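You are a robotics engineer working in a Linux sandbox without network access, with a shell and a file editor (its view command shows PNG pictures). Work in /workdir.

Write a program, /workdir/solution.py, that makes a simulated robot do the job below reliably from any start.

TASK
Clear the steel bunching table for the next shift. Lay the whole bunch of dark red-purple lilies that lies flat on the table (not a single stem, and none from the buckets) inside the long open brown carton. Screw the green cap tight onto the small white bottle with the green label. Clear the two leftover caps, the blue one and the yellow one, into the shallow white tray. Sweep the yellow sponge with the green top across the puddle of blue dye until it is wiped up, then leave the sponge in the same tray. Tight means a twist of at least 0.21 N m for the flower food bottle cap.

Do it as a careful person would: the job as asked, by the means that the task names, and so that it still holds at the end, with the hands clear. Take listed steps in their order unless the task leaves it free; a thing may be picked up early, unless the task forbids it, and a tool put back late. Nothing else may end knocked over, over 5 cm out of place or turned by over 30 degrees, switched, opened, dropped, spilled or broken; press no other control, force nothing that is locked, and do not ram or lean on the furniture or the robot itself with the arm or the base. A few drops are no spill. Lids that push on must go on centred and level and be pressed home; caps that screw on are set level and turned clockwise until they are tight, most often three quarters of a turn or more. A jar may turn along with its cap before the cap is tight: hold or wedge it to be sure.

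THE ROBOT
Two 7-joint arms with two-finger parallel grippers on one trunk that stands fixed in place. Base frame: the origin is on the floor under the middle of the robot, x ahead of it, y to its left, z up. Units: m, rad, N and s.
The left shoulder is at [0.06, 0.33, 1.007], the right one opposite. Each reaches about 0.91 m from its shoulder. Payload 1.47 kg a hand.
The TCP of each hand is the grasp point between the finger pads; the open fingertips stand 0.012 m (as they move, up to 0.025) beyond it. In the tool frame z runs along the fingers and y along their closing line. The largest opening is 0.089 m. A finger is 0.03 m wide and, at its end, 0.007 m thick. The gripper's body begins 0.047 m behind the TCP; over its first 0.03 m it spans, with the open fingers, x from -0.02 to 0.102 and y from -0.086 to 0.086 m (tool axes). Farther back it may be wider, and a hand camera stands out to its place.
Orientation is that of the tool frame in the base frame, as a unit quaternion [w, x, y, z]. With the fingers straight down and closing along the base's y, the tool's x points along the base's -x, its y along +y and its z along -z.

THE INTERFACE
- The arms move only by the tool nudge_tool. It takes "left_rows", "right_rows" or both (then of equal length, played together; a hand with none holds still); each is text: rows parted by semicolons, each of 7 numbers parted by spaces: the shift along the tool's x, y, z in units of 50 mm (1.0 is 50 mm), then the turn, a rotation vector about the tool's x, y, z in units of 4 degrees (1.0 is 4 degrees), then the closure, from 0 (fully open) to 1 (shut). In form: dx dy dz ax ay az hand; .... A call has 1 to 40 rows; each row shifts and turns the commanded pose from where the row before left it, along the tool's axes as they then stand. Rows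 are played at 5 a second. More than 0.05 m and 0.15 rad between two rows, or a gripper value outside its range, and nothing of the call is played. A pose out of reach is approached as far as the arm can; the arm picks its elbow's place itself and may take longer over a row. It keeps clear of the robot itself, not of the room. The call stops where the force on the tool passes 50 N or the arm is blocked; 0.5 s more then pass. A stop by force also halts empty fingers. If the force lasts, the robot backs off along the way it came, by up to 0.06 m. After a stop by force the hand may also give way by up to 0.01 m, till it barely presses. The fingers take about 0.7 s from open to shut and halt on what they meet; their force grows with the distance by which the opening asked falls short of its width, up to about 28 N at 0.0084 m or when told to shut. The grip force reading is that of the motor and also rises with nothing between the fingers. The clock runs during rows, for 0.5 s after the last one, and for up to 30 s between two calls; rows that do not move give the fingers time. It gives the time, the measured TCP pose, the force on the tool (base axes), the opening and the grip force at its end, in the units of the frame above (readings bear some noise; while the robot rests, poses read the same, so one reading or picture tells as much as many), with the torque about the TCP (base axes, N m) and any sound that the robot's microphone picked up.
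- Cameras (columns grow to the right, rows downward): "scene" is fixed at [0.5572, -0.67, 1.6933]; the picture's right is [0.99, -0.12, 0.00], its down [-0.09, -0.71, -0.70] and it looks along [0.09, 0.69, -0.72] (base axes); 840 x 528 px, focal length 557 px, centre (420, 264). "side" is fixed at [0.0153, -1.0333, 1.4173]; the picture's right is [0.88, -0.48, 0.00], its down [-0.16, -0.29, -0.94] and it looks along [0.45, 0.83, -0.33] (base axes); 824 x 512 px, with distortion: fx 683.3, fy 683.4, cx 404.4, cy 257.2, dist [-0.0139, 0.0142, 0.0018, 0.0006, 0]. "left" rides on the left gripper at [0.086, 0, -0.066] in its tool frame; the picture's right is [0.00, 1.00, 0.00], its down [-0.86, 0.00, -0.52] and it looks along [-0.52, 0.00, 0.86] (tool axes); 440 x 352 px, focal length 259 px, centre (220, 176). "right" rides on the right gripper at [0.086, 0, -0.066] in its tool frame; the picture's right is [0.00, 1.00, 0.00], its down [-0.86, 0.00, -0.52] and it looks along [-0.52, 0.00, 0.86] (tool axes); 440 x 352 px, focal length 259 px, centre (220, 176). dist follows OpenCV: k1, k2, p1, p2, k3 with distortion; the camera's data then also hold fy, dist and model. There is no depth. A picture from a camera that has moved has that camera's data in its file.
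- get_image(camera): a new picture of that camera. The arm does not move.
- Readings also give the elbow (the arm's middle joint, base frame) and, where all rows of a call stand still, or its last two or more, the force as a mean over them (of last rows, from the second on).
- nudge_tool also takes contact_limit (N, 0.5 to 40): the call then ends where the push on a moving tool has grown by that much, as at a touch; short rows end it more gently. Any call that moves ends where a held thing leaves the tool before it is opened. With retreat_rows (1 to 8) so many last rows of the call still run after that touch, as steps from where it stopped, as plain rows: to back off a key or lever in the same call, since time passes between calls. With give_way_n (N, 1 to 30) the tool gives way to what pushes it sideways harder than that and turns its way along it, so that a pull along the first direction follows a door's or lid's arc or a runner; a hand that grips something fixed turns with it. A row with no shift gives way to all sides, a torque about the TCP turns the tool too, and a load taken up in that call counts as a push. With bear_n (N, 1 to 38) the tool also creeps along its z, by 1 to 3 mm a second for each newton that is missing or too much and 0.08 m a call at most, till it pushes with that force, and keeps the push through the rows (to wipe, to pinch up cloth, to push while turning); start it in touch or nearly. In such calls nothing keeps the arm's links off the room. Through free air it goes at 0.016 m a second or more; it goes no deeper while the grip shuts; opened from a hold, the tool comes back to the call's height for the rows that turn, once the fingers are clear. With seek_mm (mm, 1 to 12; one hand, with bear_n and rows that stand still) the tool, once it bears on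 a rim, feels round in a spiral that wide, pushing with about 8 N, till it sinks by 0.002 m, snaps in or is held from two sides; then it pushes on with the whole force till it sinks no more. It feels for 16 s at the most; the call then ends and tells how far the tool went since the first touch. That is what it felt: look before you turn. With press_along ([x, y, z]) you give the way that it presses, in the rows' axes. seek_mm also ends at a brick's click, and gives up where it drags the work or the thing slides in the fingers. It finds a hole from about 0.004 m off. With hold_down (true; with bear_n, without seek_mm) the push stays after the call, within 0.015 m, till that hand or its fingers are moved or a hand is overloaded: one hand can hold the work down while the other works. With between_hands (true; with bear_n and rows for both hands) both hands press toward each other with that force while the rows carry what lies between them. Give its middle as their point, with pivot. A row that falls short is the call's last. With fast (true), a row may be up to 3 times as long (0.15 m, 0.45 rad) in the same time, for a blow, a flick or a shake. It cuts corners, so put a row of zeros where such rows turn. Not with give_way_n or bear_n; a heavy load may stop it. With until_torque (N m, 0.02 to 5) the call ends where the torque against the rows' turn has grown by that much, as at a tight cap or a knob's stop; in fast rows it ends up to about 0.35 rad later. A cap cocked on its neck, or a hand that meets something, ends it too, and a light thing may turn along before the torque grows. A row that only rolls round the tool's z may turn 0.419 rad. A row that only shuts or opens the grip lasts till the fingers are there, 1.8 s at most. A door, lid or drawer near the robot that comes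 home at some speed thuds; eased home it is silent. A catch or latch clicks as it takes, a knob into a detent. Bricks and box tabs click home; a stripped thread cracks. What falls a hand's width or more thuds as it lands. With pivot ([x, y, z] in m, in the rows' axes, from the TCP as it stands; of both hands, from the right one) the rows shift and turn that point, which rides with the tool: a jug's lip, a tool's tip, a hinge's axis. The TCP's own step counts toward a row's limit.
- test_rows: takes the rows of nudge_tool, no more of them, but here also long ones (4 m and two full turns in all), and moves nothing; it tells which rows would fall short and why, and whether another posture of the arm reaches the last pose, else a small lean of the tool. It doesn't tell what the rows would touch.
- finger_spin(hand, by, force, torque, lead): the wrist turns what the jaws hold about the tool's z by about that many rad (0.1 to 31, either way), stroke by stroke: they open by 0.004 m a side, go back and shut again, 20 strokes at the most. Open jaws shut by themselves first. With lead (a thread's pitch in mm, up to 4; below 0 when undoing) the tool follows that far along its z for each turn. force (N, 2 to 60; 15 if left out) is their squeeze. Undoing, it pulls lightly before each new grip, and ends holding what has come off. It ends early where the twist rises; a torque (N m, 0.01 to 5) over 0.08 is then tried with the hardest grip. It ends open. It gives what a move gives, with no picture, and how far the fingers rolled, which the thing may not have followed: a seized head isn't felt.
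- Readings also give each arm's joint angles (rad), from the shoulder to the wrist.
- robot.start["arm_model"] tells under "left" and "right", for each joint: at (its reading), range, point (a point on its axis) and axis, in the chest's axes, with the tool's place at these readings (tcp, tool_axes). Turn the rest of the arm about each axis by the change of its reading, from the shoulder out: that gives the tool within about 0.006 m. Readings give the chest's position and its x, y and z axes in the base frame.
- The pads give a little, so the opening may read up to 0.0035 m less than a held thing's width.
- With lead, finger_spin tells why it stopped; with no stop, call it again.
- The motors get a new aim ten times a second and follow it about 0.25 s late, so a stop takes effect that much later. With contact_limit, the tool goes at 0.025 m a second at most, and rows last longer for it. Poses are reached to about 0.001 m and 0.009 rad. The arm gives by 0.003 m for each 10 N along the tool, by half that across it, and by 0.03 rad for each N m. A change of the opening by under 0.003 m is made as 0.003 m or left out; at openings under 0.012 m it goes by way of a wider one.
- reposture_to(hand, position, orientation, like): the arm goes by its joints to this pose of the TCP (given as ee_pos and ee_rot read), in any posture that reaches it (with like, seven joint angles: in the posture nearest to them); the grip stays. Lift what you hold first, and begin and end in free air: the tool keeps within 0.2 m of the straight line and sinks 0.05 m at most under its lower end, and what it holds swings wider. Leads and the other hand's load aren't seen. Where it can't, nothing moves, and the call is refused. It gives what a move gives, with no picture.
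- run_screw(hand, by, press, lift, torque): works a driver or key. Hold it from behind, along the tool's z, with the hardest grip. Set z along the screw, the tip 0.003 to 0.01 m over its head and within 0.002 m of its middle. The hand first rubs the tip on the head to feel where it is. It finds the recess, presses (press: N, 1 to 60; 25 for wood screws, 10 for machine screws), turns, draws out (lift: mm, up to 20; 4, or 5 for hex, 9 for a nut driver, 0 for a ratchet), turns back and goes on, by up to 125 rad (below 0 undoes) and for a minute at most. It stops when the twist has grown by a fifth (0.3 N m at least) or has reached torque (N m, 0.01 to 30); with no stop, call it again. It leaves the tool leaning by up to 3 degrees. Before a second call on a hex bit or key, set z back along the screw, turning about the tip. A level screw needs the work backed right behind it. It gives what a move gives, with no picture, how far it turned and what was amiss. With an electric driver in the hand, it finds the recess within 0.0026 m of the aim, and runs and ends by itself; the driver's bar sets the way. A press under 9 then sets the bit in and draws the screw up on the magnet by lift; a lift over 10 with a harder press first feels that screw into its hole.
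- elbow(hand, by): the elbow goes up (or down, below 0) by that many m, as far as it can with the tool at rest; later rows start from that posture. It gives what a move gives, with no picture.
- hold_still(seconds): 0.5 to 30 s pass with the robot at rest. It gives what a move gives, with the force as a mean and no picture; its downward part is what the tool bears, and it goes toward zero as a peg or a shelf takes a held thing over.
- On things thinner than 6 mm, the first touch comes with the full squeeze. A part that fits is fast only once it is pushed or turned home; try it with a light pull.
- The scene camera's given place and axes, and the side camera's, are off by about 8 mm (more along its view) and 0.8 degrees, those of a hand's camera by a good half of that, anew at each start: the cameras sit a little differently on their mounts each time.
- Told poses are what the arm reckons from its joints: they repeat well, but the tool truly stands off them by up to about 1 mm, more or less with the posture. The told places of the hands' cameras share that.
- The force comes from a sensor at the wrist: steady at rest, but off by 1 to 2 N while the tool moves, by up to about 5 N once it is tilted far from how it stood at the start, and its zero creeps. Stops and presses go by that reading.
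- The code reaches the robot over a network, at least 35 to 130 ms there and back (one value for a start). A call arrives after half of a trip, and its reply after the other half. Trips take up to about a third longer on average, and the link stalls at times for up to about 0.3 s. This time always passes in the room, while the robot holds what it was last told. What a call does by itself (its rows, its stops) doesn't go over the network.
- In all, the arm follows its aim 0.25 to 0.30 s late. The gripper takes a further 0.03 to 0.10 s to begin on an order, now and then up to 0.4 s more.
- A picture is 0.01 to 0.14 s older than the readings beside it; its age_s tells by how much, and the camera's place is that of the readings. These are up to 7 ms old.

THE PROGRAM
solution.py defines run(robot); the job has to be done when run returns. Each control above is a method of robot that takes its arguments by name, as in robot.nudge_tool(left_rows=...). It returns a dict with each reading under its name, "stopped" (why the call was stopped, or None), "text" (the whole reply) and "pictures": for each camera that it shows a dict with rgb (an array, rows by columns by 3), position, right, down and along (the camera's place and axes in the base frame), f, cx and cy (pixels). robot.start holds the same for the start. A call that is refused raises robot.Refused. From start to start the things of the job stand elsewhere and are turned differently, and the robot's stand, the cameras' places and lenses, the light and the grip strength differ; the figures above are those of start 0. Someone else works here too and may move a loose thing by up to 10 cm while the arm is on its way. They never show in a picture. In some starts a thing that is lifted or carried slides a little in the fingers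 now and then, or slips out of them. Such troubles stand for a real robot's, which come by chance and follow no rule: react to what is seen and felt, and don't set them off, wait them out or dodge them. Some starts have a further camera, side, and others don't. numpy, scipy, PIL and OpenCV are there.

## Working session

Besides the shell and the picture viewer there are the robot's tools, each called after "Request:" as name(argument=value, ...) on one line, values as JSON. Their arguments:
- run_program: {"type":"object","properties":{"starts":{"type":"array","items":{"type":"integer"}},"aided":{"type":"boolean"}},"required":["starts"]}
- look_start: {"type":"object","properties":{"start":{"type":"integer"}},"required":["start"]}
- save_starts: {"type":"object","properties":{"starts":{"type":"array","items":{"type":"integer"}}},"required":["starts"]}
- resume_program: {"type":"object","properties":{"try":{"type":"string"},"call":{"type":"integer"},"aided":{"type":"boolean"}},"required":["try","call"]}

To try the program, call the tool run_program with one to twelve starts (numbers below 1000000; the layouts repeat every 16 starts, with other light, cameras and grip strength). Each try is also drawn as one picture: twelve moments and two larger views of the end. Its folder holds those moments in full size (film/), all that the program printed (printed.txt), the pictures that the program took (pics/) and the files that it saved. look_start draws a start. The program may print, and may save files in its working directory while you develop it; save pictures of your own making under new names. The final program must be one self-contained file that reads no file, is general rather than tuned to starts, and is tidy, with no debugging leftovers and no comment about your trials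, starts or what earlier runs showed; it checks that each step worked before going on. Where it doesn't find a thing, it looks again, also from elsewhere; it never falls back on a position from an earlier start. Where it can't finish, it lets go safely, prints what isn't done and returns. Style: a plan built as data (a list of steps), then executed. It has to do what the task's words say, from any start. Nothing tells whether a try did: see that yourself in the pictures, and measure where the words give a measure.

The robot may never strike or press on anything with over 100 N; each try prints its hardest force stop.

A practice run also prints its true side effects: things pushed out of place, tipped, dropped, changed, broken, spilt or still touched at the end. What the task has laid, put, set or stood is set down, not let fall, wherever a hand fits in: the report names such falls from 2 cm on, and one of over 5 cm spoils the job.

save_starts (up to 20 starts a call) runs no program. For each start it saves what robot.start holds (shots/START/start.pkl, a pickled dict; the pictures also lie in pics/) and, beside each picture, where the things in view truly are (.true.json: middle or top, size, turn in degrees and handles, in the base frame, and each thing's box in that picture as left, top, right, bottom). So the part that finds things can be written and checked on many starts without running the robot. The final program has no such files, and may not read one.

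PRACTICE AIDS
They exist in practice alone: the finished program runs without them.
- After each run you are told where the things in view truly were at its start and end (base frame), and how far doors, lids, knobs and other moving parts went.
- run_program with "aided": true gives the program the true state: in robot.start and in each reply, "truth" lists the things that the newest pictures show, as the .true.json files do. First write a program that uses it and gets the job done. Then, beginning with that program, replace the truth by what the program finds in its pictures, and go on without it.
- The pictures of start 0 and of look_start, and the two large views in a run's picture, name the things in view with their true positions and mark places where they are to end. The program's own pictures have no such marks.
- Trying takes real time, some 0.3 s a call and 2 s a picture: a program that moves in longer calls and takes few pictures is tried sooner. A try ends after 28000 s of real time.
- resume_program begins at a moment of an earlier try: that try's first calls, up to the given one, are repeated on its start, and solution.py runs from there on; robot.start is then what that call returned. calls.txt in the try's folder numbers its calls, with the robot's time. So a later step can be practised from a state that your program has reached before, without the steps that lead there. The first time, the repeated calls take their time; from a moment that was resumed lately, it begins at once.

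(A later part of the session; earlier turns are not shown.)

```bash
    return take(job, name, lambda: cap_grasp(job, name, places()), CAP_OPENING, CAP_GRIP)


# ---------------------------------------------------------------- the bottle

TIGHT_TWIST = 0.30          # N m, with a margin over the 0.21 that is asked for
THREAD_PITCH = 3            # mm


def cap_in_hand(arm, view):
    """The middle of the held cap's top, as the hand's camera sees it."""
    cap = find_cap(view, "green", arm.load_middle()[2] + CAP_HEIGHT / 2)
    if not cap:
        raise StepFailed("the green cap does not sit level in the fingers")
    return cap.at


def seat_cap(job):
    job.bottle_capped = False
    job.locate("bottle")
    arm = take_cap(job, "green cap", lambda: [job.things["bottle"].at + (CAP_HEIGHT + 0.01) * UP])
    for _ in range(4):
        over = job.things["bottle"].at + (CAP_HEIGHT / 2 + 0.012) * UP
        poses = carried(arm, arm.pose, arm.load_middle(), [over], angles(-60, 60, 10))
        pose = best_of(poses, arm.ease(poses, job.blocks(), CAP_OPENING), "the bottle is out of reach")
        arm.go(shifted(pose, 0.01 * UP - 0.045 * level(pose[3])))
        view = arm.look(past_fingers=False)
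        moved = job.has_moved("bottle", view, 0.008)
        if moved is None:
            job.locate("bottle")
        if moved is False:
            break
    else:
        raise StepFailed("the bottle does not stay in its place")
    on_rim = shifted(arm.pose, job.things["bottle"].at + CAP_HEIGHT * UP - cap_in_hand(arm, view))
    arm.move(raised(on_rim, 0.012), step=0.015)
    if arm.lower(on_rim, force=2, beyond=0.011) > 0.004:
        raise StepFailed("the cap met something above the bottle's neck")
    arm.let_go(CAP_OPENING)
    del job.things["green cap"]
    job.bottle_capped = True
    arm.move(shifted(arm.pose, -0.06 * axes_of(arm.pose)[:, 2]), step=0.015)


def cap_on_bottle(job):
    arm, bottle = job.right, job.things["bottle"].at
    view = job.look_from(arm, arm.viewpoint(bottle, 0.22, arm.bearing(bottle), np.radians(30)))
    cap = find_cap(view, "green", job.table + CAPPED_HEIGHT)
    job.bottle_capped = bool(cap)
    return job.bottle_capped


def bottle_hold(job):
    """How the left hand holds the bottle from the side, camera down, so that the right can turn the cap.

    Gives the holding pose, the least shift that brings the cap into reach and the right hand's pose."""
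    left, right, bottle = job.left, job.right, job.things["bottle"].at
    blocks = job.blocks("bottle")
    shifts = np.array([(x, y, 0) for x, y in product(np.linspace(-0.12, 0.12, 49), repeat=2)])
    turning = pose_at(at_height(bottle, job.table + CAPPED_HEIGHT + 0.013), right.bearing(bottle))
    foot = at_height(bottle, job.table + 0.01)
    way = foot + shifts[:, None] * np.linspace(0.2, 1, 5)[:, None]
    room = gaps(job.blocks("table", "bottle"), np.vstack([way, [[foot] * 5]]), BOTTLE_RADIUS).min(1)
    shifts = shifts[(right.slack(shifted(turning, shifts)) > 0.012) & (room[:-1] >= min(room[-1], 0.01))]

    holds = np.array(list(product(angles(-70, 70, 10), angles(55, 70, 5), (0.085, 0.093, 0.1))))
    holds = holds[abs(holds[:, 0]) > 0.3]
    leans = left.bearing(bottle) + holds[:, 0]
    poses = np.array([pose_at(at_height(bottle, job.table + height), lean + np.pi, tilt, (0, 0, 0.006), lean)
                      for lean, (_, tilt, height) in zip(leans, holds)])
    liking = -abs(holds - (-0.4, 1.13, 0.093)) @ (0.006, 0.03, 0.2)
    room = np.min([left.clearance(shifted(poses, -back * axes_of(poses)[..., 2]), blocks, OPEN)
                   for back in (0, 0.03, 0.06)], axis=0)
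    for shift in shifts[np.argsort(norm(shifts))][:60]:
        there = shifted(poses, shift)
        least = np.minimum(room, left.clearance(there, blocks, OPEN))
        usable = ((least > 0.006) & (np.minimum(left.slack(poses), left.slack(there)) > 0.008)
                  & (abs(left.twist(there)) < 2.9))
        if usable.any():
            scores = np.where(usable, np.minimum(least, 0.015) + liking, -np.inf)
            return poses[scores.argmax()], shift, shifted(turning, shift)
    raise StepFailed("there is no room to hold the bottle")


def hold_bottle(job):
    """Closes the left hand on the bottle while the right camera watches; gives the planned poses."""
    left, right = job.left, job.right
    for _ in range(4):
        if not cap_on_bottle(job):
            job.bottle_capped = True
            job.locate("bottle")
            continue
        job.note(right.look(), ["bottle"])
        pose, shift, turning = bottle_hold(job)
        before = shifted(pose, -0.065 * axes_of(pose)[:, 2])
        left.asked_width = OPEN
        left.go(before)
        if job.has_moved("bottle", right.look(), 0.003) is not False:
            continue
        if not left.follow([pose], contact_limit=3) and job.has_moved("bottle", right.look(), 0.003) is False:
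            left.grip(2 * BOTTLE_RADIUS + 0.004)
            left.grip(2 * BOTTLE_RADIUS - 0.009)
            if left.feels_load():
                left.take_up("bottle", np.array([[*pose[:3], BOTTLE_RADIUS]]))
                return pose, shift, turning
            left.grip(OPEN)
        left.move(before)
    raise StepFailed("the fingers did not get the bottle")


def shift_bottle(arm, pose):
    if travel(arm.unwound(pose) - arm.pose) > 0.004:
        arm.move(raised(arm.pose, 0.005), raised(pose, 0.005), step=0.005)
        arm.lower(pose, force=4, beyond=0.0)


def turn_cap(job, turning):
    """Turns the cap with the right hand till the twist is reached."""
    arm = job.right
    top = at_height(turning, job.table + CAPPED_HEIGHT)
    over = arm.within_reach(pose_at(top + 0.06 * UP, turning[3], np.radians(10)), 0.008)
    arm.asked_width = 0.055
    arm.go(over, blocks=job.blocks() + [Block(Thing(top), rounding=BOTTLE_RADIUS)])
    cap = find_cap(arm.look(), "green", top[2])
    if not cap or norm(cap.at - top) > 0.01:
        raise StepFailed("the cap is not on the bottle")
    turning = shifted(turning, cap.at - top)
    arm.move(raised(turning, 0.018))
    arm.move(turning, contact_limit=3)
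    rolled = 0.0
    while not job.cap_tight and rolled < 12:
        reply = job.call("finger_spin", hand=arm.side, by=6.3, force=20, torque=TIGHT_TWIST, lead=THREAD_PITCH)
        rolled += max(abs(reply["fingers rolled"]), 3)
        job.cap_tight = "torque asked" in (reply["stopped"] or "")
    arm.grip(0.06)
    arm.move(raised(arm.pose, 0.02))
    arm.go(over, blocks=job.blocks() + [Block(Thing(top), rounding=CAP_RADIUS)])


def release_bottle(arm):
    arm.let_go(OPEN)
    arm.move(shifted(arm.pose, -0.075 * axes_of(arm.pose)[:, 2]), step=0.015)


def tighten_cap(job):
    pose, shift, turning = hold_bottle(job)
    shift_bottle(job.left, shifted(pose, shift))
    turn_cap(job, turning)
    shift_bottle(job.left, pose)
    release_bottle(job.left)


def cap_is_tight(job):
    return job.cap_tight and cap_on_bottle(job)


# ---------------------------------------------------------------- the tray

def tray_places(job, name):
    """Where the middle of a thing may go in the tray: the caps share one end, the sponge has the rest."""
    tray = job.things["tray"]
    floor = WALL - TRAY_SIZE[2]
    if name == "sponge":
        return tray.place([(x, y, floor + SPONGE_SIZE[2] / 2)
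                           for x, y in product(np.linspace(-0.05, 0.05, 11), (-0.015, 0, 0.015))])
    ends = [np.sign(tray.local(job.things[cap].at)[0]) for cap in CAPS
            if cap != name and cap in job.things and job.in_tray(job.things[cap].at)]
    return tray.place([(0.066 * end, y, floor + CAP_HEIGHT / 2)
                       for end, y in product(ends or (1, -1), (0.034, -0.034))])


def put_in_tray(job, arm, opening):
    name = arm.holding
    poses = carried(arm, arm.pose, arm.load_middle(), tray_places(job, name), angles(-90, 90, 10))
    pose = best_of(poses, arm.ease(poses, job.blocks("table"), opening), f"the tray has no room for the {name}")
    arm.go(arm.above(pose, TRAY_SIZE[2] + 0.008), margin=0.012)
    del job.things[name]
    arm.set_down(pose, opening)


def clear_cap(job, name):
    arm = take_cap(job, name, lambda: tray_places(job, name) + CAP_HEIGHT / 2 * UP)
    put_in_tray(job, arm, 0.05)


def lies_in_tray(job, name):
    return job.in_tray(job.locate(name).at)

E
cat > src/80_wipe.py <<'E'

# ---------------------------------------------------------------- the dye

WIPE_FORCE = 5              # N


def see_dye(job):
    """Points of the table that are blue with dye, seen by the left hand."""
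    arm = job.left
    for y, x in ((0.2, 0.52), (0.28, 0.5), (0.2, 0.42)):
        view = job.look_from(arm, job.overview(arm, y, x))
        points = coloured_points(view, "dye", job.table)
        open_table = np.min([block.plan_distance(points) for block in job.blocks("table")], axis=0) > 0.015
        along, across, _ = job.things["carton"].local(points).T
        points = points[open_table & (abs(along) < 0.4) & (across > CARTON_SIZE[1] / 2) & (across < 0.39)]
        if len(points) > 3 or job.dye is not None:
            job.dye = points
            return points
    raise StepFailed("the dye is not to be seen")


def choose_stroke(job, dye, height):
    """The two ends of the stroke that takes the held sponge, long side first, over the most dye."""
    arm, blocks = job.right, job.blocks("table")
    pose, middle = arm.pose, arm.load_middle()
    strokes, scores = [], []
    for twist in angles(-120, 120, 15):
        patch = Thing(at_height(dye.mean(0), height), arm.bearing(dye.mean(0)) + twist)
        across, along, _ = patch.local(dye).T
        turned = swung(pose, middle, patch.yaw - pose[3])
        stations = np.arange(along.min() - 0.035, along.max() + 0.04, 0.008)
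        for aside in (0, -0.01, 0.01, -0.02, 0.02, -0.035, 0.035):
            lane = (across.min() + across.max()) / 2 + aside
            poses = shifted(turned, patch.place([(lane, station, 0) for station in stations]) - middle)
            usable = np.isfinite(arm.ease(poses, blocks, SPONGE_GRIP, ())) & (arm.clearance(poses, blocks) > 0.012)
            run = max(np.split(np.arange(len(usable)), np.nonzero(~usable)[0]), key=lambda part: usable[part].sum())
            run = run[usable[run]]
            if len(run) < 4:
                continue
            beyond = np.maximum(stations[run[0]] - along, along - stations[run[-1]])
            depth = np.minimum(SPONGE_SIZE[0] / 2 - abs(across - lane), SPONGE_SIZE[1] / 2 - beyond)
            strokes.append((poses[run[0]], poses[run[-1]]))
            scores.append(np.clip(depth / 0.012, 0, 1).mean() - 0.002 * abs(twist) - 0.1 * abs(aside))
    return best_of(strokes, scores, "the dye is out of reach")


def take_sponge(job):
    if job.right.holding != "sponge":
        take(job, "sponge", lambda: sponge_grasp(job), SPONGE_OPENING, SPONGE_GRIP)


def wipe_dye(job):
    arm = job.right
    for _ in range(5):
        if len(see_dye(job)) <= 3:
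            return
        take_sponge(job)
        job.left.park()
        start, end = choose_stroke(job, job.dye, job.table + SPONGE_SIZE[2] / 2)
        arm.go(raised(start, 0.015), margin=0.012)
        arm.lower(start, force=3)
        down = [float(v) for v in -UP @ axes_of(start)]
        height = arm.pose[2] - start[2]
        arm.follow(raised(np.array([end, start]), height), step=0.012, bear_n=WIPE_FORCE, press_along=down)
        arm.move(raised(start, 0.015), step=0.01)
        arm.go(raised(arm.taken_at, 0.015), margin=0.012)


def dye_is_gone(job):
    return len(job.dye) <= 3


def stow_sponge(job):
    take_sponge(job)
    put_in_tray(job, job.right, SPONGE_OPENING)

E
cat > src/90_plan.py <<'E'

# ---------------------------------------------------------------- the plan

@dataclass
class Step:
    goal: str
    action: callable
    check: callable
    needs: tuple = ("survey the table",)


PLAN = [
    Step("survey the table", survey, lambda job: "carton" in job.things, needs=()),
    Step("lay the lilies in the carton", lay_bunch, bunch_in_carton),
    Step("leave the carton where it stood", return_carton, carton_in_place),
    Step("set the green cap on the bottle", seat_cap, cap_on_bottle),
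    Step("screw the green cap tight", tighten_cap, cap_is_tight, needs=("set the green cap on the bottle",)),
    Step("put the blue cap in the tray",
         lambda job: clear_cap(job, "blue cap"), lambda job: lies_in_tray(job, "blue cap")),
    Step("put the yellow cap in the tray",
         lambda job: clear_cap(job, "yellow cap"), lambda job: lies_in_tray(job, "yellow cap")),
    Step("wipe up the dye", wipe_dye, dye_is_gone),
    Step("leave the sponge in the tray", stow_sponge, lambda job: lies_in_tray(job, "sponge")),
]
ATTEMPTS = 3


def free_hand(arm):
    """Puts what the hand holds back where it came from, and takes the hand out of the way."""
    width = min(float(arm.read("grip_width")) + 0.025, OPEN)
    if arm.holding == "bottle":
        shift_bottle(arm, arm.taken_at)
        release_bottle(arm)
    elif arm.holding and arm.feels_load():
        arm.go(raised(arm.taken_at, 0.03), margin=0.012)
        arm.set_down(arm.taken_at, width)
    else:
        arm.let_go(width)
    arm.park()


def free_hands(job):
    for arm in (job.right, job.left, job.right):
        try:
            free_hand(arm)
        except (StepFailed, job.robot.Refused) as trouble:
            print(f"Freeing the {arm.side} hand: {trouble}")


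def carry_out(job, step):
    for _ in range(ATTEMPTS):
        try:
            step.action(job)
            if step.check(job):
                return True
            print(f"To {step.goal}: the check says no")
        except (StepFailed, job.robot.Refused) as trouble:
            print(f"To {step.goal}: {trouble}")
        free_hands(job)
    return False


def run(robot):
    job, done = Job(robot), []
    for step in PLAN:
        if all(goal in done for goal in step.needs) and carry_out(job, step):
            done.append(step.goal)
    free_hands(job)
    missing = [step.goal for step in PLAN if step.goal not in done]
    print("Not done: " + "; ".join(missing) if missing else "All done.")
E
sed -i 's/        self.cap_tight = False/        self.cap_tight = False\n        self.dye = None/' src/50_job.py
cat > dev/debug.py <<'E'


# ---- DEV ONLY
import pickle, time, traceback
np.set_printoptions(precision=4, suppress=True, linewidth=200)
_log = open("log.txt", "w"); _pics = []
def L(*a): print(*a, file=_log, flush=True)
_call = Job.call
def _dcall(self, control, **k):
    who = ">".join(f.name for f in traceback.extract_stack()[-7:-1] if f.name not in ("play", "follow", "carry_out", "_dco", "<lambda>", "run", "_run"))
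    r = _call(self, control, **k)
    h = "left" if "left_rows" in k or k.get("hand") == "left" else "right"; arm = getattr(self, h)
    extra = {a: b for a, b in r.items() if a not in self.robot.start and a != "truth"}
    self.n = getattr(self, "n", 0) + 1
    L(f"#{self.n} t{r['t']:.1f} {who} {h} n{k.get(h + '_rows', '').count(';') + 1}", {a: b for a, b in k.items() if "rows" not in a} or "", "p", arm.pose.round(3), "sl%.3f" % arm.slack(arm.pose), "F", r[h + "_ft_force"], "M", r[h + "_moment"], "w", r[h + "_grip_width"], r[h + "_finger_force"], "q", np.round(r[h + "_joint angles"], 1).tolist(), "STOP " + r["stopped"] if r["stopped"] else "", extra or "")
    return r
Job.call = _dcall
def _dlook(self, past_fingers=True):
    r = self.job.robot.get_image(camera=self.side); picture = r["pictures"][self.side]
    self.job.n = getattr(self.job, "n", 0) + 1
    pose, fingers = self.pose, finger_balls(float(self.read("grip_width")))
    fingers[:, :3] = pose[:3] + fingers[:, :3] @ axes_of(pose).T
    f = fingers if past_fingers else []
    _pics.append(dict(n=self.job.n, side=self.side, picture={a: b for a, b in picture.items() if a != "rgb"}, fingers=f, mount=self.mount.copy(), table=self.job.table, truth=r.get("truth"), pose=pose, who=[f.name for f in traceback.extract_stack()[-5:-1]]))
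    L(f"#{self.job.n} LOOK {self.side}", *[f"| {t['name'][:4]}{t['name'][-3:]} {t['centre']} {t.get('yaw', '')} {t.get('tilt', '') or ''}" for t in r.get("truth") or [] if _changed(t)])
    return View(picture, f, self.mount)
_seen = {}
def _changed(t):
    if "centre" not in t or "chrys" in t["name"]: return False
    k = (tuple(t["centre"]), t.get("yaw"), t.get("tilt")); c = _seen.get(t["name"]) != k; _seen[t["name"]] = k; return c
Arm.look = _dlook
_note = Job.note
def _dnote(self, view, *a, **k):
    got = _note(self, view, *a, **k); L("    saw", *[f"| {n} {self.things[n].at[:2]} {np.degrees(self.things[n].yaw):.0f}" for n in got]); return got
Job.note = _dnote
def _trace(name):
    f = globals()[name]
    def g(*a, **k):
        t = time.process_time(); r = f(*a, **k); L(f"    {name} ->", r, "%.1fs" % (time.process_time() - t)); return r
    globals()[name] = g
for _n in "calibrate find_carton choose_lay stems_offset room_to_draw cap_in_hand bottle_hold choose_stroke".split():
    if _n in globals(): _trace(_n)
_co = carry_out
def _dco(job, step):
    L("=====", step.goal); r = _co(job, step); L("=====", step.goal, r, job.readings["t"]); pickle.dump(_pics, open("views.pkl", "wb")); return r
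carry_out = _dco
_print = print
def print(*a, **k):
    _print(*a, **k)
    if "file" not in k: _print("PRINT", *a, file=_log, flush=True)
E
cat > dev/build.sh <<'E'
#!/bin/bash
cd /workdir
if [ "$1" = final ]; then cat src/*.py > solution.py; else cat src/*.py dev/debug.py > solution.py; fi
python3 -c "import ast;ast.parse(open('solution.py').read())"; wc -l solution.py
E
chmod +x dev/build.sh; dev/build.sh
```

```text
1526 solution.py
```

Request:
run_program(starts=[0], aided=true)

```text
start 0: the program ran to its end; ended at 452 s after 178 calls; force stops 0; side effects: none; picture: runs/007_start0/film.png
truly, at the start (base frame, m): alstroemeria bunch middle [0.549, 0.473, 0.9], turned -88.0 degrees; open bouquet carton middle [0.85, 0.0, 0.922], turned -90.0 degrees; flower food bottle middle [0.634, -0.089, 0.944], turned -45.0 degrees; blue dye bottle cap middle [0.67, 0.24, 0.868], turned -90.0 degrees; ornament tray middle [0.58, -0.26, 0.877], turned 0.0 degrees; buffer bottle cap middle [0.67, 0.14, 0.868], turned -90.0 degrees; sponge middle [0.517, -0.089, 0.876]
truly, at the end (base frame, m): alstroemeria bunch middle [0.857, 0.039, 0.907], turned -103.0 degrees; open bouquet carton middle [0.85, 0.0, 0.922], turned -90.0 degrees; flower food bottle middle [0.634, -0.089, 0.944], turned -45.0 degrees; blue dye bottle cap middle [0.644, -0.225, 0.872], turned -123.0 degrees; ornament tray middle [0.58, -0.26, 0.877], turned 0.0 degrees; buffer bottle cap middle [0.644, -0.292, 0.872], turned -144.0 degrees; sponge middle [0.547, -0.258, 0.88]; chrysanthemum bunch middle [0.721, 0.442, 1.137], turned -135.0 degrees; daisy bunch middle [0.72, -0.449, 1.137], turned 135.0 degrees; chrysanthemum bunch middle [0.721, 0.601, 1.137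], turned 135.0 degrees; daisy bunch middle [0.72, -0.609, 1.137], turned -135.0 degrees
To set the green cap on the bottle: there is no clear way for the right hand
To set the green cap on the bottle: the green cap does not sit level in the fingers
To set the green cap on the bottle: the green cap does not sit level in the fingers
Not done: set the green cap on the bottle; screw the green cap tight
```

```bash
cd /workdir; sed -e 's/ F \[.*q / q /' runs/007_start0/log.txt | cut -c1-230 | sed -n '28,125p'
```

```text
#24 t58.0 survey>look_from>go>move left n19  p [ 0.619  0.195  1.08  -1.784  0.207 -0.324] sl0.127 q [0.9, 0.2, -0.8, 1.7, 0.5, 1.2, -1.9]  {"left joints allow a turn about the tool's z of": [1.222, -5.236]}
#25 LOOK left | daisnch [0.72, -0.449, 1.137] 135.0 83 | daisnch [0.72, -0.609, 1.137] -135.0 83
#26 t62.0 survey>look_from>go>move left n16  p [ 0.638  0.15   1.09  -0.297  0.206 -0.061] sl0.080 q [1.1, 0.4, -1.1, 1.4, 0.4, 1.3, -0.2]  {"left joints allow a turn about the tool's z of": [2.967, -3.491]}
#27 LOOK left | daisnch [0.72, -0.449, 1.137] 135.0 83 | daisnch [0.72, -0.609, 1.137] -135.0 83
#28 t65.9 survey>look_from>go>move left n16  p [0.597 0.126 1.081 1.177 0.353 0.146] sl0.128 q [1.7, 0.6, -1.6, 1.7, 0.5, 1.2, 1.2]  {"left joints allow a turn about the tool's z of": [4.712, -2.094]}
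#29 LOOK left | daisnch [0.72, -0.449, 1.137] 135.0 83 | daisnch [0.72, -0.609, 1.137] -135.0 83
    calibrate -> ({'left': array([ 0.    ,  0.0013, -0.0002,  0.0018,  0.0065, -0.0119]), 'right': array([ 0.0026, -0.0008, -0.0061, -0.0037, -0.0044,  0.0023])}, np.float64(0.8586827628103402), np.float64(0.16473774563660015)) 0.
    saw | tray [ 0.577 -0.261] 0
    saw | blue cap [0.6697 0.239 ] 0 | yellow cap [0.6696 0.1396] 0 | bunch [0.5482 0.5039] -88
    saw | green cap [0.6593 0.0398] 0 | blue cap [0.6694 0.2394] 0 | yellow cap [0.6701 0.1398] 0 | bottle [ 0.6338 -0.0885] 0 | sponge [ 0.5167 -0.089 ] 166 | tray [ 0.577 -0.258] 0
    saw | green cap [0.6596 0.0398] 0 | blue cap [0.6696 0.2394] 0 | bottle [ 0.6336 -0.0888] 0 | sponge [ 0.5177 -0.0888] 166 | tray [ 0.58  -0.258] 0
    saw | green cap [0.6596 0.0401] 0 | blue cap [0.6696 0.24  ] 0 | yellow cap [0.6701 0.1402] 0
    saw | green cap [0.66   0.0407] 0 | blue cap [0.6696 0.24  ] 0 | yellow cap [0.6701 0.1402] 0
    saw | green cap [0.6596 0.0403] 0 | yellow cap [0.6694 0.1397] 0 | sponge [ 0.5158 -0.0852] 167
    saw | green cap [0.6599 0.0399] 0 | blue cap [0.6701 0.2395] 0 | yellow cap [0.6709 0.1395] 0
    saw | green cap [0.659  0.0402] 0 | blue cap [0.6694 0.2398] 0 | yellow cap [0.6691 0.1398] 0 | bottle [ 0.6334 -0.0895] 0
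    saw | green cap [0.6591 0.0403] 0 | blue cap [0.6695 0.2395] 0 | yellow cap [0.6696 0.1396] 0
    saw | green cap [0.6589 0.0397] 0 | blue cap [0.6689 0.2393] 0 | yellow cap [0.6692 0.1394] 0
    saw | green cap [0.6589 0.0395] 0 | blue cap [0.6692 0.2387] 0 | yellow cap [0.6692 0.139 ] 0
    saw | green cap [0.6598 0.0407] 0 | blue cap [0.6697 0.2394] 0 | yellow cap [0.6696 0.1397] 0
    saw | green cap [0.6592 0.0405] 0 | blue cap [0.669  0.2394] 0 | yellow cap [0.6695 0.1396] 0 | sponge [ 0.5184 -0.0831] 166
    find_carton -> Thing(at=array([ 0.8499, -0.001 ,  0.9837]), yaw=np.float64(1.5683296810563185)) 0.6s
===== survey the table True 65.9
===== lay the lilies in the carton
    choose_lay -> Lay(behind=0.0, pitch=np.float64(0.21676191549575374), pose=array([ 0.8653,  0.0715,  0.9068, -1.794 ,  0.5597, -0.4279]), gap=np.float64(5.26573169695846e-13)) 0.3s
#30 t80.3 locate>look_from>go>move left n15  p [0.44  0.464 1.22  0.002 0.662 0.001] sl0.233 q [2.2, 0.7, -2.9, 2.1, 0.6, 1.2, -0.8]  {"left joints allow a turn about the tool's z of": [2.443, -4.189]}
#31 LOOK left | daisnch [0.72, -0.449, 1.137] 135.0 83 | daisnch [0.72, -0.609, 1.137] -135.0 83
    saw | bunch [0.5483 0.5035] -88 | blue cap [0.6703 0.2388] 0 | yellow cap [0.6703 0.1392] 0
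#32 t82.3 lay_bunch>take_bunch>grip left n2  p [0.44  0.463 1.219 0.004 0.66  0.001] sl0.233 q [2.2, 0.7, -2.9, 2.1, 0.6, 1.2, -0.7]  {'left_mean force': [-0.5, 0.76, -0.32], 'right_mean force': [0.49, 0.2, -0.62], "left joints al
#33 t87.0 lay_bunch>take_bunch>go>move left n20  p [ 0.548  0.507  0.975 -1.549  0.185 -0.311] sl0.173 q [2.1, -0.2, -2.6, 1.9, 0.3, 1.1, -2.2]  {"left joints allow a turn about the tool's z of": [0.873, -5.236]}
#34 LOOK left | daisnch [0.72, -0.449, 1.137] 135.0 83 | daisnch [0.72, -0.609, 1.137] -135.0 83
    stems_offset -> 0.0 0.0s
#35 t90.5 lay_bunch>take_bunch left n3 {'contact_limit': 4} p [ 0.546  0.506  0.903 -1.546  0.184 -0.312] sl0.199 q [2.1, -0.2, -2.6, 2.0, 0.3, 0.9, -2.2]  {"left joints allow a turn about the tool's z of": [0.873, -5.236]}
#36 t91.9 lay_bunch>take_bunch>grip left n2  p [ 0.546  0.506  0.904 -1.546  0.189 -0.311] sl0.200 q [2.1, -0.2, -2.6, 2.0, 0.3, 0.9, -2.2]  {'left_mean force': [-0.15, 0.38, 0.52], 'right_mean force': [0.48, 0.24, -0.64], "left j
#37 t93.3 lay_bunch>move left n4  p [ 0.546  0.506  0.933 -1.546  0.184 -0.312] sl0.190 q [2.2, -0.2, -2.6, 2.0, 0.3, 1.0, -2.2]  {"left joints allow a turn about the tool's z of": [0.873, -5.236]}
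#38 t108.3 lay_bunch>go>move left n39  p [ 0.848  0.076  1.03  -1.793  0.56  -0.426] sl0.009 q [3.1, -1.2, -2.0, 0.7, -0.9, 0.9, -1.3]  {"left joints allow a turn about the tool's z of": [1.745, -4.363]}
#39 t110.2 lay_bunch>move left n5  p [ 0.862  0.072  0.967 -1.793  0.56  -0.426] sl0.008 q [3.1, -1.3, -1.8, 0.6, -1.2, 0.9, -1.3]  {"left joints allow a turn about the tool's z of": [1.745, -4.363]}
#40 t113.2 lay_bunch>lower left n2 {'contact_limit': 4.0} p [ 0.866  0.071  0.912 -1.793  0.56  -0.426] sl0.011 q [3.0, -1.4, -1.8, 0.7, -1.2, 0.8, -1.3]  {"left joints allow a turn about the tool's z of": [1.745, -4.363]}
#41 t114.7 lay_bunch>lower left n10 {'contact_limit': 2.5} p [ 0.866  0.071  0.91  -1.793  0.56  -0.429] sl0.011 q [3.0, -1.4, -1.8, 0.7, -1.2, 0.8, -1.3] STOP stopped in row 4 (left hand): the force on the tool changed by as much
#42 t115.9 lay_bunch>let_go>grip left n2  p [ 0.866  0.072  0.91  -1.802  0.556 -0.432] sl0.010 q [3.0, -1.4, -1.8, 0.7, -1.2, 0.8, -1.3]  {'left_mean force': [-0.69, 1.33, -0.82], 'right_mean force': [0.34, 0.32, -0.64], "left jo
#43 t118.7 lay_bunch>move left n11  p [ 0.845  0.086  1.04  -1.802  0.556 -0.432] sl0.011 q [3.0, -1.2, -1.7, 0.7, -1.1, 1.0, -1.3]  {"left joints allow a turn about the tool's z of": [1.745, -4.363]}
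#44 t120.1 lay_bunch>grip left n2  p [ 0.845  0.087  1.041 -1.797  0.557 -0.431] sl0.011 q [3.0, -1.2, -1.7, 0.7, -1.1, 1.0, -1.3]  {'left_mean force': [-0.24, 0.94, -0.3], 'right_mean force': [0.33, 0.26, -0.71], "left joints all
#45 t124.7 see_carton>look_from>go>move left n20  p [0.68  0.099 1.198 0.002 0.73  0.003] sl0.091 q [2.6, -0.5, -1.7, 1.4, -1.0, 1.1, 0.9]  {"left joints allow a turn about the tool's z of": [4.014, -2.269]}
#46 LOOK left | alstnch [0.857, 0.039, 0.907] -103.0 35 | daisnch [0.72, -0.449, 1.137] 135.0 83 | daisnch [0.72, -0.609, 1.137] -135.0 83
    find_carton -> Thing(at=array([ 0.8502, -0.0008,  0.9837]), yaw=np.float64(1.5704266792788146)) 0.6s
===== lay the lilies in the carton True 124.7
===== leave the carton where it stood
===== leave the carton where it stood True 124.7
===== set the green cap on the bottle
#47 t129.2 look_from>park>go>move left n16  p [ 0.4    0.45   1.216 -0.002  0.668 -0.003] sl0.256 q [1.1, -1.3, -0.5, 2.2, -1.0, 1.6, 0.5]  {"left joints allow a turn about the tool's z of": [3.665, -4.014]}
#48 t132.7 locate>look_from>go>move right n14  p [ 0.521 -0.12   1.219 -0.004  0.662 -0.001] sl0.170 q [-2.0, 0.3, 2.7, 1.9, -0.6, 1.1, 0.8]  {"right joints allow a turn about the tool's z of": [2.269, -4.014]}
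#49 LOOK right | daisnch [0.72, -0.449, 1.137] 135.0 83
    saw | blue cap [0.6689 0.24  ] 0 | green cap [0.659  0.0403] 0 | bottle [ 0.6336 -0.0881] 0 | yellow cap [0.6697 0.1403] 0 | tray [ 0.577 -0.258] 0 | sponge [ 0.5164 -0.0887] 166
#50 LOOK right
    saw | blue cap [0.6697 0.2404] 0 | green cap [0.6594 0.0401] 0 | bottle [ 0.6339 -0.0884] 0 | yellow cap [0.6702 0.1402] 0 | tray [ 0.577 -0.258] 0 | sponge [ 0.5166 -0.0887] 166
#51 t138.6 take>park>go>move right n14  p [ 0.4   -0.448  1.217 -0.002  0.664  0.001] sl0.254 q [-2.3, 1.2, 2.6, 2.2, -0.8, 1.4, 0.4]  {"right joints allow a turn about the tool's z of": [3.142, -3.665]}
#52 t143.2 take_cap>take>go>move left n20  p [ 0.657  0.043  0.949 -0.712  0.263 -0.227] sl0.118 q [2.6, -1.0, -1.7, 1.6, -1.1, 1.1, 0.3]  {"left joints allow a turn about the tool's z of": [3.316, -3.142]}
#53 LOOK left | daisnch [0.72, -0.609, 1.137] -135.0 83
    saw | green cap [0.6595 0.0395] 0
#54 t146.4 seat_cap>take_cap>take left n3 {'contact_limit': 3} p [ 0.656  0.042  0.889 -0.714  0.265 -0.227] sl0.132 q [2.6, -1.1, -1.8, 1.6, -1.2, 1.0, 0.3]  {"left joints allow a turn about the tool's z of": [3.316, -3.142]}
#55 t148.2 seat_cap>take_cap>take>grip left n2  p [ 0.656  0.042  0.89  -0.714  0.266 -0.226] sl0.132 q [2.6, -1.1, -1.8, 1.6, -1.2, 1.0, 0.3]  {'left_mean force': [-0.14, 0.46, -0.03], 'right_mean force': [0.13, 0.29, -0.55], "le
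#56 t149.2 seat_cap>take_cap>take>move left n2  p [ 0.657  0.043  0.904 -0.714  0.266 -0.226] sl0.129 q [2.6, -1.0, -1.8, 1.6, -1.2, 1.0, 0.3]  {"left joints allow a turn about the tool's z of": [3.316, -3.142]}
#57 t153.6 seat_cap>go>move left n18  p [ 0.595 -0.06   1.082 -0.632  0.287 -0.208] sl0.072 q [2.9, -0.8, -1.7, 1.3, -1.0, 1.4, 0.5]  {"left joints allow a turn about the tool's z of": [3.491, -2.618]}
#58 LOOK left | flowcap [0.599, -0.061, 1.059] -85.0  | daisnch [0.72, -0.449, 1.137] 135.0 83 | daisnch [0.72, -0.609, 1.137] -135.0 83
    saw
PRINT To set the green cap on the bottle: there is no clear way for the right hand
#59 t162.1 free_hands>free_hand>let_go>grip right n2  p [ 0.4   -0.448  1.217 -0.002  0.664  0.001] sl0.254 q [-2.3, 1.2, 2.6, 2.2, -0.8, 1.4, 0.4]  {'left_mean force': [-0.25, 0.53, -0.25], 'right_mean force': [0.29, 0.23, -0.63]
#60 t166.0 free_hands>free_hand>go>move left n16  p [ 0.655  0.043  0.919 -0.709  0.265 -0.222] sl0.127 q [2.6, -1.0, -1.8, 1.6, -1.1, 1.1, 0.3]  {"left joints allow a turn about the tool's z of": [3.316, -3.142]}
#61 t167.5 free_hands>free_hand>set_down>lower left n1 {'contact_limit': 4.0} p [ 0.656  0.041  0.895 -0.709  0.265 -0.222] sl0.131 q [2.6, -1.1, -1.8, 1.6, -1.2, 1.0, 0.3]  {"left joints allow a turn about the tool's z of": [3.31
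#62 t169.7 free_hands>free_hand>set_down>lower left n10 {'contact_limit': 2.5} p [ 0.656  0.041  0.89  -0.712  0.268 -0.226] sl0.132 q [2.6, -1.1, -1.8, 1.6, -1.2, 1.0, 0.3] STOP stopped in row 8 (left hand): the force on the tool
#63 t170.9 free_hands>free_hand>set_down>let_go>grip left n2  p [ 0.656  0.041  0.89  -0.712  0.268 -0.226] sl0.132 q [2.6, -1.1, -1.8, 1.6, -1.2, 1.0, 0.3]  {'left_mean force': [-0.3, 0.54, 0.03], 'right_mean force': [0.2, 0.24, 
#64 t171.9 free_hands>free_hand>set_down>move left n2  p [ 0.656  0.042  0.95  -0.712  0.268 -0.226] sl0.119 q [2.6, -1.0, -1.7, 1.6, -1.1, 1.1, 0.3]  {"left joints allow a turn about the tool's z of": [3.316, -3.142]}
#65 t176.6 free_hand>park>go>move left n20  p [ 0.402  0.451  1.217 -0.004  0.66  -0.003] sl0.252 q [1.1, -1.3, -0.5, 2.2, -0.9, 1.6, 0.5]  {"left joints allow a turn about the tool's z of": [3.665, -4.014]}
#66 t177.6 free_hands>free_hand>let_go>grip right n2  p [ 0.4   -0.448  1.217  0.     0.664  0.002] sl0.254 q [-2.3, 1.2, 2.6, 2.2, -0.8, 1.4, 0.4]  {'left_mean force': [-0.54, 0.77, -0.33], 'right_mean force': [0.17, 0.33, -0.83]
#67 t181.6 locate>look_from>go>move right n13  p [ 0.521 -0.122  1.218 -0.002  0.662  0.001] sl0.172 q [-2.0, 0.3, 2.7, 1.9, -0.6, 1.1, 0.8]  {"right joints allow a turn about the tool's z of": [2.269, -4.189]}
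#68 LOOK right | daisnch [0.72, -0.449, 1.137] 135.0 83 | flowcap [0.66, 0.039, 0.868] -90.0 
    saw | blue cap [0.6694 0.24  ] 0 | green cap [0.6589 0.039 ] 0 | bottle [ 0.6337 -0.0886] 0 | yellow cap [0.67   0.1399] 0 | tray [ 0.577 -0.258] 0 | sponge [ 0.5165 -0.0891] 166
#69 LOOK right
    saw | blue cap [0.6694 0.2399] 0 | green cap [0.6589 0.0389] 0 | bottle [ 0.6337 -0.0885] 0 | yellow cap [0.6701 0.1401] 0 | tray [ 0.577 -0.258] 0 | sponge [ 0.5164 -0.089 ] 166
#70 t187.5 take>park>go>move right n13  p [ 0.4   -0.45   1.218  0.002  0.666 -0.001] sl0.255 q [-2.3, 1.2, 2.6, 2.2, -0.8, 1.4, 0.4]  {"right joints allow a turn about the tool's z of": [3.142, -3.665]}
#71 t192.9 take_cap>take>go>move left n20  p [ 0.658  0.042  0.952 -0.714  0.266 -0.23 ] sl0.117 q [2.6, -1.0, -1.8, 1.6, -1.1, 1.1, 0.3]  {"left joints allow a turn about the tool's z of": [3.316, -3.142]}
#72 LOOK left | daisnch [0.72, -0.609, 1.137] -135.0 83
    saw | green cap [0.6589 0.0386] 0
#73 t196.9 seat_cap>take_cap>take left n3 {'contact_limit': 3} p [ 0.655  0.04   0.888 -0.714  0.266 -0.23 ] sl0.133 q [2.7, -1.0, -1.8, 1.6, -1.1, 1.0, 0.3]  {"left joints allow a turn about the tool's z of": [3.316, -3.142]}
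#74 t198.8 seat_cap>take_cap>take>grip left n2  p [ 0.655  0.04   0.889 -0.714  0.26  -0.23 ] sl0.131 q [2.7, -1.0, -1.8, 1.6, -1.1, 1.0, 0.3]  {'left_mean force': [-0.29, 0.53, 1.48], 'right_mean force': [0.24, 0.41, -0.81], "lef
#75 t199.8 seat_cap>take_cap>take>move left n2  p [ 0.656  0.041  0.903 -0.714  0.264 -0.229] sl0.129 q [2.7, -1.0, -1.8, 1.6, -1.1, 1.0, 0.3]  {"left joints allow a turn about the tool's z of": [3.316, -3.142]}
#76 t205.0 seat_cap>go>move left n18  p [ 0.593 -0.061  1.079 -0.634  0.284 -0.21 ] sl0.074 q [2.9, -0.8, -1.7, 1.3, -0.9, 1.3, 0.4]  {"left joints allow a turn about the tool's z of": [3.491, -2.618]}
#77 LOOK left | flowcap [0.597, -0.063, 1.058] -85.0  | daisnch [0.72, -0.449, 1.137] 135.0 83 | daisnch [0.72, -0.609, 1.137] -135.0 83
    saw | bottle [ 0.6344 -0.0906] 0
PRINT To set the green cap on the bottle: the green cap does not sit level in the fingers
#78 t206.3 free_hands>free_hand>let_go>grip right n2  p [ 0.399 -0.449  1.218  0.002  0.666 -0.001] sl0.254 q [-2.3, 1.2, 2.6, 2.2, -0.8, 1.4, 0.4]  {'left_mean force': [-0.36, 0.51, -0.35], 'right_mean force': [0.07, 0.3, -0.71],
#79 t210.2 free_hands>free_hand>go>move left n16  p [ 0.655  0.041  0.919 -0.712  0.263 -0.228] sl0.126 q [2.6, -1.0, -1.8, 1.6, -1.1, 1.0, 0.3]  {"left joints allow a turn about the tool's z of": [3.316, -3.142]}
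#80 t212.6 free_hands>free_hand>set_down>lower left n1 {'contact_limit': 4.0} p [ 0.654  0.039  0.895 -0.712  0.263 -0.228] sl0.131 q [2.7, -1.0, -1.8, 1.6, -1.1, 1.0, 0.3]  {"left joints allow a turn about the tool's z of": [3.31
#81 t214.7 free_hands>free_hand>set_down>lower left n11 {'contact_limit': 2.5} p [ 0.655  0.04   0.889 -0.711  0.254 -0.227] sl0.130 q [2.7, -1.0, -1.8, 1.6, -1.1, 1.0, 0.3] STOP stopped in row 8 (left hand): the force on the tool
#82 t215.9 free_hands>free_hand>set_down>let_go>grip left n2  p [ 0.655  0.04   0.889 -0.711  0.254 -0.227] sl0.130 q [2.7, -1.0, -1.8, 1.6, -1.1, 1.0, 0.3]  {'left_mean force': [-0.33, 0.48, 0.01], 'right_mean force': [0.01, 0.3,
#83 t217.1 free_hands>free_hand>set_down>move left n3  p [ 0.655  0.04   0.949 -0.711  0.254 -0.227] sl0.116 q [2.7, -1.0, -1.8, 1.5, -1.1, 1.1, 0.3]  {"left joints allow a turn about the tool's z of": [3.316, -3.142]}
#84 t221.8 free_hand>park>go>move left n20  p [ 0.4    0.45   1.218 -0.006  0.662 -0.004] sl0.252 q [1.1, -1.3, -0.5, 2.2, -0.9, 1.5, 0.4]  {"left joints allow a turn about the tool's z of": [3.665, -4.014]}
#85 t222.8 free_hands>free_hand>let_go>grip right n2  p [ 0.399 -0.449  1.218  0.002  0.666 -0.001] sl0.254 q [-2.3, 1.2, 2.6, 2.2, -0.8, 1.4, 0.4]  {'left_mean force': [-0.57, 0.76, -0.35], 'right_mean force': [0.0, 0.28, -0.78],
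```

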